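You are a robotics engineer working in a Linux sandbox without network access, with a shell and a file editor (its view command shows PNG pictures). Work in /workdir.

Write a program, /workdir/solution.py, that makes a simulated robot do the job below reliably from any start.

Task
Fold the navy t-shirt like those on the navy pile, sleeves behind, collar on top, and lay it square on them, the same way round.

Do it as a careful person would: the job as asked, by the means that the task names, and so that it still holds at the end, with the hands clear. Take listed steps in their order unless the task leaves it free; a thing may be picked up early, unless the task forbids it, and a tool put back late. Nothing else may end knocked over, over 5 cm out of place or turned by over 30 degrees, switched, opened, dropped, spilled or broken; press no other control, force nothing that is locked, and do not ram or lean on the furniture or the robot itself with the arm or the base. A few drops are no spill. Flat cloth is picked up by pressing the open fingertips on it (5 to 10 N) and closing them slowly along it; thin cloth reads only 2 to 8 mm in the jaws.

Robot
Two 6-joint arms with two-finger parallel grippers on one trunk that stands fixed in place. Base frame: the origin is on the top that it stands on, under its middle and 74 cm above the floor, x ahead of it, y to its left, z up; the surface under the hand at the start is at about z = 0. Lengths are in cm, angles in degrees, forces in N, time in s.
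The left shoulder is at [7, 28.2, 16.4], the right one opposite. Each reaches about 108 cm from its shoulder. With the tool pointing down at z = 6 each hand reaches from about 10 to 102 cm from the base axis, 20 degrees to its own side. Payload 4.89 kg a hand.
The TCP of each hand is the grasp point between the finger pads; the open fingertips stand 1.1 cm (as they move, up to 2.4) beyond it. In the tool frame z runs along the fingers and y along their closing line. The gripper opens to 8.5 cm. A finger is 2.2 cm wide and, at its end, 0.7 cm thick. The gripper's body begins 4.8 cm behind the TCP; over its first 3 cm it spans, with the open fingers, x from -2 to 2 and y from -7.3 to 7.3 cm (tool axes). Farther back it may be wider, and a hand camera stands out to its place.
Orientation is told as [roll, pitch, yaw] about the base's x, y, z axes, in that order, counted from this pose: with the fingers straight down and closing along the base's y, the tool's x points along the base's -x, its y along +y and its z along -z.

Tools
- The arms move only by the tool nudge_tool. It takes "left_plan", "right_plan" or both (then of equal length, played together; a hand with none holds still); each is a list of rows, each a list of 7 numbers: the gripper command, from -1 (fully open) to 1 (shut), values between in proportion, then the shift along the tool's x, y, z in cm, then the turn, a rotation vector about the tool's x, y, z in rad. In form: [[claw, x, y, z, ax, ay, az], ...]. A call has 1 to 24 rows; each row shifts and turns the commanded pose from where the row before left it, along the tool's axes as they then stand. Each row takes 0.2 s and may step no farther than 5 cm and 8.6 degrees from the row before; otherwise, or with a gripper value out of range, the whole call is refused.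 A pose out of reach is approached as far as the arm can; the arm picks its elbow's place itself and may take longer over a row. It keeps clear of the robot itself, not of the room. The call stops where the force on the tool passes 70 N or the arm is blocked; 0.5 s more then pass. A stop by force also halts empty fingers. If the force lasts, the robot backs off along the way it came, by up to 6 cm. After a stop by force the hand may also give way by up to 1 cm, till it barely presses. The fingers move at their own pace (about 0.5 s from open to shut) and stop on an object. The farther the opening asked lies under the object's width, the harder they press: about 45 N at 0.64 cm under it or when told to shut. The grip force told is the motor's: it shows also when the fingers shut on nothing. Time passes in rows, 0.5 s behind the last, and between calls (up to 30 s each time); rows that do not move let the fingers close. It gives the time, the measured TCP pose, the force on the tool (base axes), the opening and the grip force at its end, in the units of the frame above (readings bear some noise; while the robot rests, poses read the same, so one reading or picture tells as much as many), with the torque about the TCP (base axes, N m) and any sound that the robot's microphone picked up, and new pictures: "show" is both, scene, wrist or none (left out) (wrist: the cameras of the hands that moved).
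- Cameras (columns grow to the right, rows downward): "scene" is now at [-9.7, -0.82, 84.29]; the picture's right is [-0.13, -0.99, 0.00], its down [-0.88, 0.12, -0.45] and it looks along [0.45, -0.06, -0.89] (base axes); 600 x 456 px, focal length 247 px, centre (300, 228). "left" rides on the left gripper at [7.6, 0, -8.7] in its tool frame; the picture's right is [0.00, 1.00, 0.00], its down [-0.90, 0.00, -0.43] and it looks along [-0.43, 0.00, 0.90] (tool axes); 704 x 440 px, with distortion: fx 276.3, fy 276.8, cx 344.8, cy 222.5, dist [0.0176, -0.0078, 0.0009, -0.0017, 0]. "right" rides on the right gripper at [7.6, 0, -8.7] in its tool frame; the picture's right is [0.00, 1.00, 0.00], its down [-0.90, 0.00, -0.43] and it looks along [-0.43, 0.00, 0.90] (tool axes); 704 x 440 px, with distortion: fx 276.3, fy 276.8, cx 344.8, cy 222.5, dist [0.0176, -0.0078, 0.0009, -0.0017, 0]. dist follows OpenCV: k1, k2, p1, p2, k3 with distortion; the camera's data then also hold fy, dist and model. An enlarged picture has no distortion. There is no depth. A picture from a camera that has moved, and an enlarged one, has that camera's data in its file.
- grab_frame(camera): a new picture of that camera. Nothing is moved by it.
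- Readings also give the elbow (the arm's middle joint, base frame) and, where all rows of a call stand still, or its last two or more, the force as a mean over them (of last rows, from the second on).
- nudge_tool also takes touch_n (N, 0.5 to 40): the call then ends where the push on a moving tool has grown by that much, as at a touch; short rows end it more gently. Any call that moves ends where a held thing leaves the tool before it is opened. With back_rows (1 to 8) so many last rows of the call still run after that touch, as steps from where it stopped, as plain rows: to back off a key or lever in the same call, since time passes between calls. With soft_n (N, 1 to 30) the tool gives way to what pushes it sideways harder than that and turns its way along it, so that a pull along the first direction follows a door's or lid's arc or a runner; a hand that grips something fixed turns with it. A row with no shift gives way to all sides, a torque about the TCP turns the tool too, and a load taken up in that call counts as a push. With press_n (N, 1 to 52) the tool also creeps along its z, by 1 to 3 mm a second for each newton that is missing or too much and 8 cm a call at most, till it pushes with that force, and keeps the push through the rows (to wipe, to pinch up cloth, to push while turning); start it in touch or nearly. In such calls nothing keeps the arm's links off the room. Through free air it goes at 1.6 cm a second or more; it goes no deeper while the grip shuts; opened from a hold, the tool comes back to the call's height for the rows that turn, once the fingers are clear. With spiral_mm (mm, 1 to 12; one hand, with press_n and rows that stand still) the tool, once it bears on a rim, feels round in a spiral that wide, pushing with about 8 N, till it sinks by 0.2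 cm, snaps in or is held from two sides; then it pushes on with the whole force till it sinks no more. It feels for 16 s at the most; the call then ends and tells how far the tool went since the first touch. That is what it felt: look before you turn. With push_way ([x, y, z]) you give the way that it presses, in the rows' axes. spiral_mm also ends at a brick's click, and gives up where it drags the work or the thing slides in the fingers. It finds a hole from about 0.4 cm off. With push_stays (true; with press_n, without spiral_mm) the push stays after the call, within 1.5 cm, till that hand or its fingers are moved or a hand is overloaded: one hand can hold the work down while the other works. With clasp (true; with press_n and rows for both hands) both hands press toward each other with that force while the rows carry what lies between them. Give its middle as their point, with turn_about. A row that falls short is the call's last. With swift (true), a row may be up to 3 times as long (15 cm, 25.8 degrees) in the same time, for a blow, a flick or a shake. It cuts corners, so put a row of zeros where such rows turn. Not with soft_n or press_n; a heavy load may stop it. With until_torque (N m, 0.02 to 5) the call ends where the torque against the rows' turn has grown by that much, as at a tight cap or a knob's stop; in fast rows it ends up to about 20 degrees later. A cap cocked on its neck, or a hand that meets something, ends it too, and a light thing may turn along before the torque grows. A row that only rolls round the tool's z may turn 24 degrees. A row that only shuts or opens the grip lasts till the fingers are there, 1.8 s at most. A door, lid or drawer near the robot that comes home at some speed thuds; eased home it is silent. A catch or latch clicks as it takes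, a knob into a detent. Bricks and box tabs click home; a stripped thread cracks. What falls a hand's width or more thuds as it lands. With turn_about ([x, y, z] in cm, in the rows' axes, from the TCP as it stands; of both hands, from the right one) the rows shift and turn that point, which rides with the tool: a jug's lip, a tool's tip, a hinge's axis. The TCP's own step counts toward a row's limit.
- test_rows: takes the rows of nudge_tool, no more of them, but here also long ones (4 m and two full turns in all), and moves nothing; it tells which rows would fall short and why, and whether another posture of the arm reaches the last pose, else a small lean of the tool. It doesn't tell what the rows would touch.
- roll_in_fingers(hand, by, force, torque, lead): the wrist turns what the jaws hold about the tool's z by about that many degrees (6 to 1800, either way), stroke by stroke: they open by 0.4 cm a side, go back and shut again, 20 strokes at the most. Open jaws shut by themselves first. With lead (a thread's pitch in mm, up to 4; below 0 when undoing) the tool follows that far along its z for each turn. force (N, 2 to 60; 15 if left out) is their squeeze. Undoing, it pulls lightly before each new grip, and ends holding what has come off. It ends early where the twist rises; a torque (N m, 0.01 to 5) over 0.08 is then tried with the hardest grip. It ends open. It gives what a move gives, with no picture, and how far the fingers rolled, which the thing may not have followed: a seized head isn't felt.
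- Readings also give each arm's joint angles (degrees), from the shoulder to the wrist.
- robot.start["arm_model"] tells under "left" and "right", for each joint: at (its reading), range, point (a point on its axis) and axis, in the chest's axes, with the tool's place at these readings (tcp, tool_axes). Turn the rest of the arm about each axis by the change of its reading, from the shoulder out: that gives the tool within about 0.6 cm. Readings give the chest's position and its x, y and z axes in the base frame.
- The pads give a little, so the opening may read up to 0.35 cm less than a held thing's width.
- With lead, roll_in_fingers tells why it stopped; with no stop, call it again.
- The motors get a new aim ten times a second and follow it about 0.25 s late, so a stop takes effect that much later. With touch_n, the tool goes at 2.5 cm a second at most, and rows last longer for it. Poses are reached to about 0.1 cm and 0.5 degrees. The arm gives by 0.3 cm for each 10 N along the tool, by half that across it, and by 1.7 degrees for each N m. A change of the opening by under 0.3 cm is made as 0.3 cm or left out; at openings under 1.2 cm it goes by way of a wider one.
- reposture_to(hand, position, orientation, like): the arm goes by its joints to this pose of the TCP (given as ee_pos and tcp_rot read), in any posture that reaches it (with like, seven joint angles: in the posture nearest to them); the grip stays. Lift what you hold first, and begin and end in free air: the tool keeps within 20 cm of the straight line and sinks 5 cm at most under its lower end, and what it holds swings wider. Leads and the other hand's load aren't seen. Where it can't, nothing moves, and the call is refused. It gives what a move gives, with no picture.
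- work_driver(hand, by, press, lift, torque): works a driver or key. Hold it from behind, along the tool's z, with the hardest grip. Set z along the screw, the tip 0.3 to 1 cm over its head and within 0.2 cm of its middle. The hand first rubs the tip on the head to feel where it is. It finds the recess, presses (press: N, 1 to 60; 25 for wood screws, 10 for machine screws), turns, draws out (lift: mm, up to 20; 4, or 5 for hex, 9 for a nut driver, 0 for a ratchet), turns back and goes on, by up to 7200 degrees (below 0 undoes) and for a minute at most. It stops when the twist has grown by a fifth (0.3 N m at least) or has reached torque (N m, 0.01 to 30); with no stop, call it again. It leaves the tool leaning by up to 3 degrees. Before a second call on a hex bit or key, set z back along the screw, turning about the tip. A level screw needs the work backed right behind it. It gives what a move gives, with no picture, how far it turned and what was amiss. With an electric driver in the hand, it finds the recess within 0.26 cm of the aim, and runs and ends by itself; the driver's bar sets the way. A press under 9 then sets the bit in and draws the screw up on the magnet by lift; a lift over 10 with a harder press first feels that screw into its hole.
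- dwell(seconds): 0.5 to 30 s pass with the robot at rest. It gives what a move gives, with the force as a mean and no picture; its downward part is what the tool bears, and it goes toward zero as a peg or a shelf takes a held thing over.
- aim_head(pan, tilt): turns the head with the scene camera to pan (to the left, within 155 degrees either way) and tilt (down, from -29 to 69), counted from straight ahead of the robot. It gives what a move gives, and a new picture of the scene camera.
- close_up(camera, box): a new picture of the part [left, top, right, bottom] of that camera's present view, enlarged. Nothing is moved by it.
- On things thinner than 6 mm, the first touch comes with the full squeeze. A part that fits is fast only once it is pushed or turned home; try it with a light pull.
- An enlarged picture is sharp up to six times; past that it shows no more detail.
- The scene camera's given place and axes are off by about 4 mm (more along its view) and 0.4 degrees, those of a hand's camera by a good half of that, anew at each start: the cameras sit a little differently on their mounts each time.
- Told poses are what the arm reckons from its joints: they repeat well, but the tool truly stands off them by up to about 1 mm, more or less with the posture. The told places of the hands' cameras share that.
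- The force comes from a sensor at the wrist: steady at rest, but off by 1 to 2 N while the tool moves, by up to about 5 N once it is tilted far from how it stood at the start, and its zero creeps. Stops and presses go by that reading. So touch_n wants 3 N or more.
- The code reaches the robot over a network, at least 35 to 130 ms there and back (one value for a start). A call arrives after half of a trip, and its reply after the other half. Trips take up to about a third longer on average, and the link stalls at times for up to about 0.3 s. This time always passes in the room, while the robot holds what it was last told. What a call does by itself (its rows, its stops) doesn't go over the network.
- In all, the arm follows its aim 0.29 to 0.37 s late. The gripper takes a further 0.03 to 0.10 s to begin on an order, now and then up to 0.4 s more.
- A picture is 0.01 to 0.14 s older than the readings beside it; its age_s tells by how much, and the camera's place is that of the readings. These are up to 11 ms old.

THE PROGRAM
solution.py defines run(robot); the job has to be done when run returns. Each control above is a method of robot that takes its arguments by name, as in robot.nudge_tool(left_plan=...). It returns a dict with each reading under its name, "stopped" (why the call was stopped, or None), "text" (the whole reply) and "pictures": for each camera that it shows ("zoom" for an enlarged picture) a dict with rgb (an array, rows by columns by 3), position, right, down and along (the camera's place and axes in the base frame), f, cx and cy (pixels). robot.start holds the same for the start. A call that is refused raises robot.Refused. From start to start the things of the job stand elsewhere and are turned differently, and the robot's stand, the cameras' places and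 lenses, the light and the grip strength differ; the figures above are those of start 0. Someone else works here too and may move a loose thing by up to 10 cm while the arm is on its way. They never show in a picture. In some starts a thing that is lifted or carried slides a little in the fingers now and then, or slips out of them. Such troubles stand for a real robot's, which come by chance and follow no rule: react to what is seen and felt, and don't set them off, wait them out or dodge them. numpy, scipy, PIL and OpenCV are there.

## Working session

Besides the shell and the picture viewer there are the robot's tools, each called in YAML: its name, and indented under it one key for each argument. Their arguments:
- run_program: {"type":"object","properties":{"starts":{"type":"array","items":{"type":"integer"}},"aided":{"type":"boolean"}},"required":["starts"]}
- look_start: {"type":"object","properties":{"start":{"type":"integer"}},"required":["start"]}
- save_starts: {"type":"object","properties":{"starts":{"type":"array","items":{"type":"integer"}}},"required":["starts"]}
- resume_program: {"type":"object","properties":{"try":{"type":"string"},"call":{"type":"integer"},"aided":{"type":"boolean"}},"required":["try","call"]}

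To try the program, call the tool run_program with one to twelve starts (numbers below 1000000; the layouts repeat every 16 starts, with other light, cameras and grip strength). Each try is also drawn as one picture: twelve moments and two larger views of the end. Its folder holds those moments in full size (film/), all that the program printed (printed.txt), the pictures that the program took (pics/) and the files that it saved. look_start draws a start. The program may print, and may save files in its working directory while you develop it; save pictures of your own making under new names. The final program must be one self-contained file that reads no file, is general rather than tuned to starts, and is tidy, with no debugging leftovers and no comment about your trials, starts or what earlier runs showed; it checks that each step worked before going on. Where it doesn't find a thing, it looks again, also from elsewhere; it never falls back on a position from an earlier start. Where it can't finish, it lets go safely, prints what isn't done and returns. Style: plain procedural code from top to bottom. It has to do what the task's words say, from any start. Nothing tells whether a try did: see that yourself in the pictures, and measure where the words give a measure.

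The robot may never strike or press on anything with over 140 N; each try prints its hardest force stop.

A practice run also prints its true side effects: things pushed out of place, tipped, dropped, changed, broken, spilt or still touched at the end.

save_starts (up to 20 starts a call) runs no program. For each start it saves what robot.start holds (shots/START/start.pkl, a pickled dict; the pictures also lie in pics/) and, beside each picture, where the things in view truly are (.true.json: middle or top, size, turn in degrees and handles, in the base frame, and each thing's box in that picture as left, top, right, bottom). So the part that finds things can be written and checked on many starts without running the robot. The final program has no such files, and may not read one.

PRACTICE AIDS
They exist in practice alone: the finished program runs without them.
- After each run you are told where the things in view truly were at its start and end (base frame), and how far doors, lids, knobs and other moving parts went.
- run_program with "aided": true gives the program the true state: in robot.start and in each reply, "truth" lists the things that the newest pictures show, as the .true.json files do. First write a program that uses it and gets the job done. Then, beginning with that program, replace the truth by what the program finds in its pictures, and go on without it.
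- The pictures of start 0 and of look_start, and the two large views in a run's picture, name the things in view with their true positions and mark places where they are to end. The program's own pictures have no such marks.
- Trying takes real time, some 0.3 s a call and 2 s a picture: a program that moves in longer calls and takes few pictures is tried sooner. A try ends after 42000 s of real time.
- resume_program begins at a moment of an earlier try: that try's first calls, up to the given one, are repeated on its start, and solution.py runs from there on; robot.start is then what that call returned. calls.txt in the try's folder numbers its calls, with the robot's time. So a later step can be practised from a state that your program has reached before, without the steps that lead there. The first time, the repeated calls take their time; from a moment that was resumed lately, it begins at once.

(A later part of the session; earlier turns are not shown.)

run_program:
  starts: [309,325,308,256,257,258,259,262,263,265,267,268]

```text
start 309: the program ran to its end; ended at 156 s after 86 calls; force stops 0; side effects: none; picture: runs/077_start309/film.png
truly, at the start (base frame, cm): navy t-shirt middle [38.1, -8.0, 0.2], its own corners (two of the hem, then the upper outer ends) [[15.0, -24.7, 0.2], [15.0, 8.6, 0.2], [49.6, 17.2, 0.3], [49.6, -33.2, 0.3]], the middle of its top edge [58.4, -8.0, 0.2], 100% lying open; folded navy t-shirt middle [29.7, -48.2, 5.2], turned -105.0 degrees; tissue paper pack middle [62.5, -51.0, 1.8], turned -90.0 degrees; folded navy t-shirt middle [29.4, -48.6, 3.1], turned -103.0 degrees; mailing bags pack middle [62.5, 35.0, 1.8], turned -90.0 degrees; folded navy t-shirt middle [29.9, -49.1, 1.0], turned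 -106.0 degrees; folded red t-shirt middle [36.5, 30.8, 3.1], turned -89.0 degrees; folded red t-shirt middle [36.9, 30.1, 1.0], turned -91.0 degrees
truly, at the end (base frame, cm): navy t-shirt middle [28.3, -47.9, 7.6], its own corners (two of the hem, then the upper outer ends) [[36.1, -49.9, 7.2], [35.0, -52.5, 7.1], [31.4, -44.6, 7.9], [30.1, -53.5, 7.2]], the middle of its top edge [39.0, -51.5, 6.4], 27% lying open; folded navy t-shirt middle [29.7, -48.2, 5.2], turned -105.0 degrees; folded navy t-shirt middle [29.4, -48.6, 3.1], turned -103.0 degrees; folded navy t-shirt middle [29.9, -49.1, 1.0], turned -106.0 degrees; tissue paper pack middle [62.5, -51.0, 1.8], turned -90.0 degrees; microfibre lens cloth middle [28.1, -91.2, 16.1], its own corners [[18.3, -82.8, 16.2], [19.6, -100.5, 16.1], [37.3, -99.3, 16.2], [36.0, -81.7, 16.1]], 100% lying open

start 325: the program ran to its end; ended at 153 s after 83 calls; force stops 0; side effects: none; picture: runs/077_start325/film.png
truly, at the start (base frame, cm): navy t-shirt middle [38.1, -8.0, 0.2], its own corners (two of the hem, then the upper outer ends) [[15.0, -24.7, 0.2], [15.0, 8.6, 0.2], [49.6, 17.2, 0.3], [49.6, -33.2, 0.3]], the middle of its top edge [58.4, -8.0, 0.2], 100% lying open; tissue paper pack middle [62.5, -51.0, 1.8], turned -90.0 degrees; mailing bags pack middle [62.5, 35.0, 1.8], turned -90.0 degrees; folded navy t-shirt middle [29.7, -48.2, 5.2], turned -105.0 degrees; folded red t-shirt middle [36.5, 30.8, 3.1], turned -89.0 degrees; folded red t-shirt middle [36.9, 30.1, 1.0], turned -91.0 degrees; folded navy t-shirt middle [29.4, -48.6, 3.1], turned -103.0 degrees; folded navy t-shirt middle [29.9, -49.1, 1.0], turned -106.0 degrees
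truly, at the end (base frame, cm): navy t-shirt middle [28.3, -47.1, 7.6], its own corners (two of the hem, then the upper outer ends) [[34.4, -49.8, 7.0], [35.1, -50.8, 7.6], [31.9, -44.0, 7.5], [30.7, -53.0, 7.1]], the middle of its top edge [38.7, -50.8, 6.4], 27% lying open; folded navy t-shirt middle [29.7, -48.2, 5.2], turned -105.0 degrees; folded navy t-shirt middle [29.4, -48.7, 3.1], turned -103.0 degrees; folded navy t-shirt middle [29.9, -49.1, 1.0], turned -106.0 degrees; tissue paper pack middle [62.5, -51.0, 1.8], turned -90.0 degrees

start 308: the program ran to its end; ended at 162 s after 86 calls; force stops 0; side effects: none; picture: runs/077_start308/film.png
truly, at the start (base frame, cm): navy t-shirt middle [38.1, 7.0, 0.2], its own corners (two of the hem, then the upper outer ends) [[15.0, -9.7, 0.2], [15.0, 23.6, 0.2], [49.6, 32.2, 0.3], [49.6, -18.2, 0.3]], the middle of its top edge [58.4, 7.0, 0.2], 100% lying open; folded red t-shirt middle [36.5, 45.8, 3.1], turned -89.0 degrees; folded red t-shirt middle [36.9, 45.1, 1.0], turned -91.0 degrees; mailing bags pack middle [62.5, 50.0, 1.8], turned -90.0 degrees; tissue paper pack middle [62.5, -36.0, 1.8], turned -90.0 degrees; folded navy t-shirt middle [26.6, -32.5, 5.2], turned -71.0 degrees
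truly, at the end (base frame, cm): navy t-shirt middle [25.6, -32.8, 7.6], its own corners (two of the hem, then the upper outer ends) [[33.4, -26.2, 7.7], [34.4, -32.9, 7.6], [25.1, -27.3, 8.1], [30.2, -35.3, 7.2]], the middle of its top edge [35.7, -29.4, 6.5], 26% lying open; folded navy t-shirt middle [26.6, -32.5, 5.2], turned -71.0 degrees; folded navy t-shirt middle [26.5, -32.7, 3.1], turned -70.0 degrees; folded navy t-shirt middle [27.3, -32.8, 1.0], turned -72.0 degrees; tissue paper pack middle [62.5, -36.0, 1.8], turned -90.0 degrees; microfibre lens cloth middle [28.1, -76.2, 16.1], its own corners [[18.3, -67.8, 16.2], [19.6, -85.5, 16.1], [37.3, -84.3, 16.2], [36.0, -66.7, 16.1]], 100% lying open

start 256: the program ran to its end; ended at 147 s after 75 calls; force stops 0; side effects: none; picture: runs/077_start256/film.png
truly, at the start (base frame, cm): navy t-shirt middle [38.1, 2.0, 0.2], its own corners (two of the hem, then the upper outer ends) [[15.0, -14.7, 0.2], [15.0, 18.6, 0.2], [49.6, 27.2, 0.3], [49.6, -23.2, 0.3]], the middle of its top edge [58.4, 2.0, 0.2], 100% lying open; folded navy t-shirt middle [32.2, -34.9, 5.2], turned -105.0 degrees; folded red t-shirt middle [36.5, 40.8, 3.1], turned -89.0 degrees; folded red t-shirt middle [36.9, 40.1, 1.0], turned -91.0 degrees; tissue paper pack middle [62.5, -41.0, 1.8], turned -90.0 degrees; folded navy t-shirt middle [32.0, -35.4, 3.1], turned -103.0 degrees; mailing bags pack middle [62.5, 45.0, 1.8], turned -90.0 degrees; folded navy t-shirt middle [32.4, -35.9, 1.0], turned -106.0 degrees
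truly, at the end (base frame, cm): navy t-shirt middle [31.1, -34.2, 7.4], its own corners (two of the hem, then the upper outer ends) [[40.9, -33.7, 7.2], [38.8, -38.9, 7.1], [33.2, -30.9, 7.5], [33.4, -39.1, 7.2]], the middle of its top edge [41.7, -37.4, 6.4], 27% lying open; folded navy t-shirt middle [32.3, -34.9, 5.2], turned -105.0 degrees; folded navy t-shirt middle [32.0, -35.4, 3.1], turned -103.0 degrees; folded navy t-shirt middle [32.4, -35.9, 1.0], turned -106.0 degrees; tissue paper pack middle [62.5, -41.0, 1.8], turned -90.0 degrees

start 257: the program ran to its end; ended at 142 s after 80 calls; force stops 0; side effects: none; picture: runs/077_start257/film.png
truly, at the start (base frame, cm): navy t-shirt middle [38.1, 12.0, 0.2], its own corners (two of the hem, then the upper outer ends) [[15.0, -4.7, 0.2], [15.0, 28.6, 0.2], [49.6, 37.2, 0.3], [49.6, -13.2, 0.3]], the middle of its top edge [58.4, 12.0, 0.2], 100% lying open; mailing bags pack middle [62.5, 55.0, 1.8], turned -90.0 degrees; tissue paper pack middle [62.5, -31.0, 1.8], turned -90.0 degrees; folded navy t-shirt middle [36.5, -28.4, 5.2], turned -96.0 degrees; folded navy t-shirt middle [36.3, -28.8, 3.1], turned -95.0 degrees; folded red t-shirt middle [36.5, 50.8, 3.1], turned -89.0 degrees; folded red t-shirt middle [36.9, 50.1, 1.0], turned -91.0 degrees; folded navy t-shirt middle [36.8, -29.6, 1.0], turned -98.0 degrees
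truly, at the end (base frame, cm): navy t-shirt middle [35.2, -28.3, 7.4], its own corners (two of the hem, then the upper outer ends) [[44.8, -26.2, 7.2], [44.0, -32.9, 7.2], [36.3, -23.8, 7.7], [39.0, -32.4, 7.1]], the middle of its top edge [45.8, -30.1, 6.6], 27% lying open; folded navy t-shirt middle [36.5, -28.4, 5.2], turned -96.0 degrees; folded navy t-shirt middle [36.3, -28.8, 3.1], turned -95.0 degrees; folded navy t-shirt middle [36.8, -29.6, 1.0], turned -98.0 degrees; tissue paper pack middle [62.5, -31.0, 1.8], turned -90.0 degrees; lens cleaner pump middle [61.8, -67.0, 28.0], slid to -0.0 (shut 0.0, open 0.6); lens cleaner bottle middle [61.8, -67.0, 21.4], turned -70.0 degrees
truly, parts that move: lens cleaner pump slides from 0 (shut) to 6 (open) mm: -0 at the start, -0 to -0 on the way, -0 at the end

start 258: the program ran to its end; ended at 150 s after 76 calls; force stops 0; side effects: none; picture: runs/077_start258/film.png
truly, at the start (base frame, cm): navy t-shirt middle [38.1, 2.0, 0.2], its own corners (two of the hem, then the upper outer ends) [[15.0, -14.7, 0.2], [15.0, 18.6, 0.2], [49.6, 27.2, 0.3], [49.6, -23.2, 0.3]], the middle of its top edge [58.4, 2.0, 0.2], 100% lying open; mailing bags pack middle [62.5, 45.0, 1.8], turned -90.0 degrees; tissue paper pack middle [62.5, -41.0, 1.8], turned -90.0 degrees; folded red t-shirt middle [36.5, 40.8, 3.1], turned -89.0 degrees; folded navy t-shirt middle [34.6, -39.6, 5.2], turned -102.0 degrees; folded red t-shirt middle [36.9, 40.1, 1.0], turned -91.0 degrees; folded navy t-shirt middle [34.4, -40.2, 3.1], turned -101.0 degrees; folded navy t-shirt middle [34.8, -40.7, 1.0], turned -103.0 degrees
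truly, at the end (base frame, cm): navy t-shirt middle [33.7, -38.1, 7.4], its own corners (two of the hem, then the upper outer ends) [[43.2, -36.6, 7.2], [42.0, -43.7, 7.9], [37.1, -33.9, 7.6], [37.2, -42.9, 7.3]], the middle of its top edge [44.4, -41.4, 6.6], 27% lying open; folded navy t-shirt middle [34.6, -39.6, 5.2], turned -102.0 degrees; folded navy t-shirt middle [34.4, -40.2, 3.1], turned -101.0 degrees; folded navy t-shirt middle [34.8, -40.7, 1.0], turned -103.0 degrees; tissue paper pack middle [62.5, -41.0, 1.8], turned -90.0 degrees; lens cleaner pump middle [61.8, -77.0, 28.0], slid to -0.0 (shut 0.0, open 0.6); lens cleaner bottle middle [61.8, -77.0, 21.4], turned -70.0 degrees
truly, parts that move: lens cleaner pump slides from 0 (shut) to 6 (open) mm: -0 at the start, -0 to -0 on the way, -0 at the end

start 259: the program ran to its end; ended at 147 s after 80 calls; force stops 0; side effects: none; picture: runs/077_start259/film.png
truly, at the start (base frame, cm): navy t-shirt middle [38.1, 12.0, 0.2], its own corners (two of the hem, then the upper outer ends) [[15.0, -4.7, 0.2], [15.0, 28.6, 0.2], [49.6, 37.2, 0.3], [49.6, -13.2, 0.3]], the middle of its top edge [58.4, 12.0, 0.2], 100% lying open; mailing bags pack middle [62.5, 55.0, 1.8], turned -90.0 degrees; folded red t-shirt middle [36.5, 50.8, 3.1], turned -89.0 degrees; folded red t-shirt middle [36.9, 50.1, 1.0], turned -91.0 degrees; tissue paper pack middle [62.5, -31.0, 1.8], turned -90.0 degrees; folded navy t-shirt middle [26.6, -24.3, 5.2], turned -78.0 degrees; folded navy t-shirt middle [26.6, -23.9, 3.1], turned -77.0 degrees; folded navy t-shirt middle [27.3, -24.2, 1.0], turned -80.0 degrees
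truly, at the end (base frame, cm): navy t-shirt middle [25.4, -23.7, 7.4], its own corners (two of the hem, then the upper outer ends) [[34.4, -18.6, 7.2], [35.1, -24.6, 7.6], [26.6, -18.0, 7.6], [29.7, -27.4, 7.2]], the middle of its top edge [36.5, -22.4, 7.0], 26% lying open; folded navy t-shirt middle [26.6, -24.3, 5.2], turned -78.0 degrees; folded navy t-shirt middle [26.6, -23.9, 3.1], turned -77.0 degrees; folded navy t-shirt middle [27.3, -24.2, 1.0], turned -80.0 degrees; tissue paper pack middle [62.5, -31.0, 1.8], turned -90.0 degrees

start 262: the program ran to its end; ended at 146 s after 80 calls; force stops 0; side effects: none; picture: runs/077_start262/film.png
truly, at the start (base frame, cm): navy t-shirt middle [38.1, 12.0, 0.2], its own corners (two of the hem, then the upper outer ends) [[15.0, -4.7, 0.2], [15.0, 28.6, 0.2], [49.6, 37.2, 0.3], [49.6, -13.2, 0.3]], the middle of its top edge [58.4, 12.0, 0.2], 100% lying open; mailing bags pack middle [62.5, 55.0, 1.8], turned -90.0 degrees; tissue paper pack middle [62.5, -31.0, 1.8], turned -90.0 degrees; folded navy t-shirt middle [35.1, -27.0, 5.2], turned -95.0 degrees; folded red t-shirt middle [36.5, 50.8, 3.1], turned -89.0 degrees; folded navy t-shirt middle [34.9, -27.3, 3.1], turned -94.0 degrees; folded red t-shirt middle [36.9, 50.1, 1.0], turned -91.0 degrees; folded navy t-shirt middle [35.4, -28.1, 1.0], turned -97.0 degrees
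truly, at the end (base frame, cm): navy t-shirt middle [34.0, -27.3, 7.4], its own corners (two of the hem, then the upper outer ends) [[44.1, -24.5, 7.3], [42.7, -31.0, 7.2], [36.4, -22.1, 7.7], [37.4, -31.9, 7.2]], the middle of its top edge [45.1, -28.6, 7.0], 27% lying open; folded navy t-shirt middle [35.1, -27.0, 5.2], turned -95.0 degrees; folded navy t-shirt middle [34.9, -27.3, 3.1], turned -94.0 degrees; folded navy t-shirt middle [35.4, -28.1, 1.0], turned -97.0 degrees; tissue paper pack middle [62.5, -31.0, 1.8], turned -90.0 degrees

start 263: the program ran to its end; ended at 147 s after 75 calls; force stops 0; side effects: none; picture: runs/077_start263/film.png
truly, at the start (base frame, cm): navy t-shirt middle [38.1, 2.0, 0.2], its own corners (two of the hem, then the upper outer ends) [[15.0, -14.7, 0.2], [15.0, 18.6, 0.2], [49.6, 27.2, 0.3], [49.6, -23.2, 0.3]], the middle of its top edge [58.4, 2.0, 0.2], 100% lying open; mailing bags pack middle [62.5, 45.0, 1.8], turned -90.0 degrees; folded red t-shirt middle [36.5, 40.8, 3.1], turned -89.0 degrees; folded navy t-shirt middle [37.2, -39.5, 5.2], turned -102.0 degrees; folded red t-shirt middle [36.9, 40.1, 1.0], turned -91.0 degrees; tissue paper pack middle [62.5, -41.0, 1.8], turned -90.0 degrees; folded navy t-shirt middle [37.0, -40.1, 3.1], turned -101.0 degrees; folded navy t-shirt middle [37.4, -40.6, 1.0], turned -104.0 degrees
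truly, at the end (base frame, cm): navy t-shirt middle [36.4, -38.7, 7.4], its own corners (two of the hem, then the upper outer ends) [[45.9, -38.1, 7.5], [44.7, -45.4, 7.7], [38.7, -34.0, 7.7], [39.2, -43.3, 6.8]], the middle of its top edge [46.7, -41.9, 6.8], 27% lying open; folded navy t-shirt middle [37.2, -39.5, 5.2], turned -102.0 degrees; folded navy t-shirt middle [37.0, -40.1, 3.1], turned -101.0 degrees; folded navy t-shirt middle [37.4, -40.6, 1.0], turned -104.0 degrees; tissue paper pack middle [62.5, -41.0, 1.8], turned -90.0 degrees; lens cleaner pump middle [61.8, -77.0, 28.0], slid to -0.0 (shut 0.0, open 0.6); lens cleaner bottle middle [61.8, -77.0, 21.4], turned -70.0 degrees
truly, parts that move: lens cleaner pump slides from 0 (shut) to 6 (open) mm: -0 at the start, -0 to -0 on the way, -0 at the end

start 265: the program ran to its end; ended at 146 s after 79 calls; force stops 0; side effects: none; picture: runs/077_start265/film.png
truly, at the start (base frame, cm): navy t-shirt middle [38.1, 12.0, 0.2], its own corners (two of the hem, then the upper outer ends) [[15.0, -4.7, 0.2], [15.0, 28.6, 0.2], [49.6, 37.2, 0.3], [49.6, -13.2, 0.3]], the middle of its top edge [58.4, 12.0, 0.2], 100% lying open; mailing bags pack middle [62.5, 55.0, 1.8], turned -90.0 degrees; folded red t-shirt middle [36.5, 50.8, 3.1], turned -89.0 degrees; folded red t-shirt middle [36.9, 50.1, 1.0], turned -91.0 degrees; folded navy t-shirt middle [27.7, -25.3, 5.2], turned -100.0 degrees; folded navy t-shirt middle [27.5, -25.9, 3.1], turned -99.0 degrees; folded navy t-shirt middle [28.0, -26.5, 1.0], turned -102.0 degrees; tissue paper pack middle [62.5, -31.0, 1.8], turned -90.0 degrees
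truly, at the end (base frame, cm): navy t-shirt middle [27.4, -25.4, 7.3], its own corners (two of the hem, then the upper outer ends) [[37.8, -22.2, 7.2], [35.6, -30.3, 7.2], [29.4, -21.7, 8.1], [30.5, -30.4, 7.2]], the middle of its top edge [38.7, -26.9, 6.4], 28% lying open; folded navy t-shirt middle [27.7, -25.3, 5.2], turned -100.0 degrees; folded navy t-shirt middle [27.5, -25.9, 3.1], turned -99.0 degrees; folded navy t-shirt middle [28.0, -26.5, 1.0], turned -102.0 degrees; tissue paper pack middle [62.5, -31.0, 1.8], turned -90.0 degrees

start 267: the program ran to its end; ended at 149 s after 79 calls; force stops 0; side effects: none; picture: runs/077_start267/film.png
truly, at the start (base frame, cm): navy t-shirt middle [38.1, -3.0, 0.2], its own corners (two of the hem, then the upper outer ends) [[15.0, -19.7, 0.2], [15.0, 13.6, 0.2], [49.6, 22.2, 0.3], [49.6, -28.2, 0.3]], the middle of its top edge [58.4, -3.0, 0.2], 100% lying open; folded navy t-shirt middle [38.3, -39.4, 5.2], turned -96.0 degrees; folded navy t-shirt middle [38.1, -39.9, 3.1], turned -95.0 degrees; folded navy t-shirt middle [38.6, -40.7, 1.0], turned -98.0 degrees; tissue paper pack middle [62.5, -46.0, 1.8], turned -90.0 degrees; folded red t-shirt middle [36.5, 35.8, 3.1], turned -89.0 degrees; mailing bags pack middle [62.5, 40.0, 1.8], turned -90.0 degrees; folded red t-shirt middle [36.9, 35.1, 1.0], turned -91.0 degrees
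truly, at the end (base frame, cm): navy t-shirt middle [37.4, -39.4, 7.5], its own corners (two of the hem, then the upper outer ends) [[47.5, -36.9, 7.3], [46.0, -43.2, 7.8], [39.6, -34.8, 7.9], [40.7, -43.9, 7.1]], the middle of its top edge [48.2, -40.7, 6.8], 26% lying open; folded navy t-shirt middle [38.3, -39.5, 5.2], turned -96.0 degrees; folded navy t-shirt middle [38.1, -39.9, 3.1], turned -95.0 degrees; folded navy t-shirt middle [38.6, -40.7, 1.0], turned -98.0 degrees; tissue paper pack middle [62.5, -46.0, 1.8], turned -90.0 degrees

start 268: the program ran to its end; ended at 153 s after 79 calls; force stops 0; side effects: none; picture: runs/077_start268/film.png
truly, at the start (base frame, cm): navy t-shirt middle [33.1, 7.0, 0.2], its own corners (two of the hem, then the upper outer ends) [[10.0, -9.7, 0.2], [10.0, 23.6, 0.2], [44.6, 32.2, 0.3], [44.6, -18.2, 0.3]], the middle of its top edge [53.4, 7.0, 0.2], 100% lying open; mailing bags pack middle [57.5, 50.0, 1.8], turned -90.0 degrees; tissue paper pack middle [57.5, -36.0, 1.8], turned -90.0 degrees; folded navy t-shirt middle [31.4, -33.4, 5.2], turned -91.0 degrees; folded navy t-shirt middle [31.4, -33.4, 3.1], turned -90.0 degrees; folded navy t-shirt middle [31.8, -34.1, 1.0], turned -92.0 degrees; folded red t-shirt middle [31.5, 45.8, 3.1], turned -89.0 degrees; folded red t-shirt middle [31.9, 45.1, 1.0], turned -91.0 degrees
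truly, at the end (base frame, cm): navy t-shirt middle [30.5, -33.4, 7.5], its own corners (two of the hem, then the upper outer ends) [[38.1, -29.7, 7.2], [39.5, -36.5, 7.2], [31.9, -28.6, 7.9], [34.1, -38.0, 7.2]], the middle of its top edge [42.0, -33.3, 6.4], 27% lying open; folded navy t-shirt middle [31.4, -33.4, 5.2], turned -91.0 degrees; folded navy t-shirt middle [31.4, -33.4, 3.1], turned -90.0 degrees; folded navy t-shirt middle [31.8, -34.1, 1.0], turned -92.0 degrees; tissue paper pack middle [57.5, -36.0, 1.8], turned -90.0 degrees; lens cleaner pump middle [56.8, -72.0, 28.0], slid to -0.0 (shut 0.0, open 0.6); lens cleaner bottle middle [56.8, -72.0, 21.4], turned -70.0 degrees
truly, parts that move: lens cleaner pump slides from 0 (shut) to 6 (open) mm: -0 at the start, -0 to -0 on the way, -0 at the end
```

```bash
cd /workdir; md5sum solution.py work/final_077.py; S="309 325 308 256 257 258 259 262 263 265 267 268"; for n in $S; do cat runs/077_start$n/printed.txt; done; python3 work/me.py 077 $S; rm -rf runs/077*/__pycache__
```

```text
90ab7d37240bad37415b836ba84a2abe  solution.py
90ab7d37240bad37415b836ba84a2abe  work/final_077.py
309 off pile edges: near +0.0 far -0.7 left +0.7 right +0.3 size 21.9 x 19.6 turn -2.8
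325 off pile edges: near -0.1 far -1.4 left +1.7 right -1.0 size 21.4 x 19.5 turn -0.4
308 off pile edges: near -0.8 far -0.5 left -0.0 right +0.3 size 21.5 x 19.1 turn +0.7
256 off pile edges: near -0.2 far -1.1 left +0.8 right -0.2 size 21.6 x 19.3 turn -1.7
257 off pile edges: near -0.1 far -1.6 left +0.1 right +0.4 size 21.3 x 19.4 turn +0.1
258 off pile edges: near -0.1 far -0.8 left +1.5 right -1.5 size 22.1 x 18.9 turn -0.2
259 off pile edges: near -0.9 far -0.8 left +1.0 right -1.0 size 21.1 x 18.9 turn +0.3
262 off pile edges: near -0.2 far -0.5 left -0.6 right +0.6 size 22.2 x 18.9 turn -1.2
263 off pile edges: near -0.5 far -0.7 left +1.0 right -0.5 size 21.4 x 18.8 turn -3.6
265 off pile edges: near -1.1 far +0.5 left +0.2 right +0.5 size 22.0 x 19.1 turn +2.2
267 off pile edges: near -0.9 far -0.6 left -0.2 right +0.6 size 21.3 x 19.2 turn -1.1
268 off pile edges: near -1.2 far +0.3 left -0.2 right +0.4 size 21.7 x 19.1 turn +3.0
```

View /workdir/work/v.png

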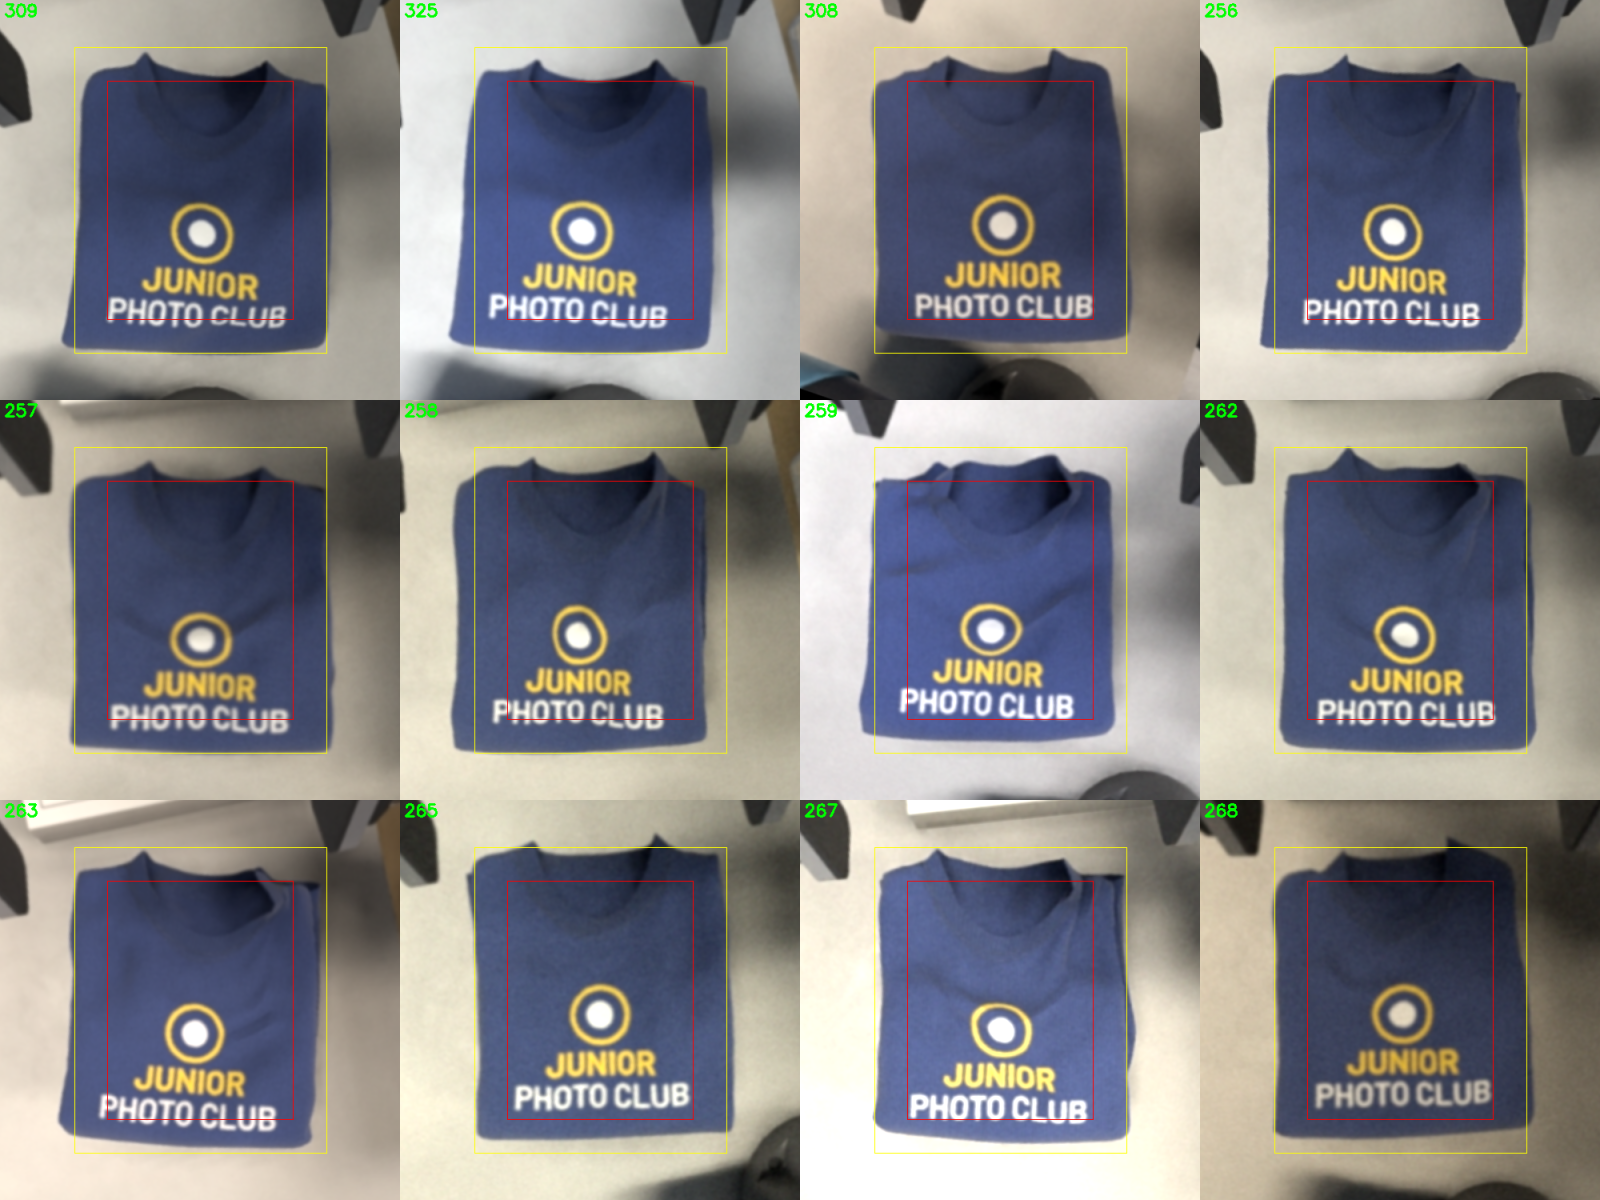

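```bash
cd /workdir && md5sum solution.py work/final_077.py && python3 -m py_compile solution.py && wc -l solution.py && grep -nE "open\(|truth|pickle|imwrite|\.save\(|np\.load" solution.py; ls -d tries/* 2>/dev/null | tail -15; ls
```

```text
90ab7d37240bad37415b836ba84a2abe  solution.py
90ab7d37240bad37415b836ba84a2abe  work/final_077.py
979 solution.py
__pycache__
pics
runs
shots
solution.py
start0
work
```

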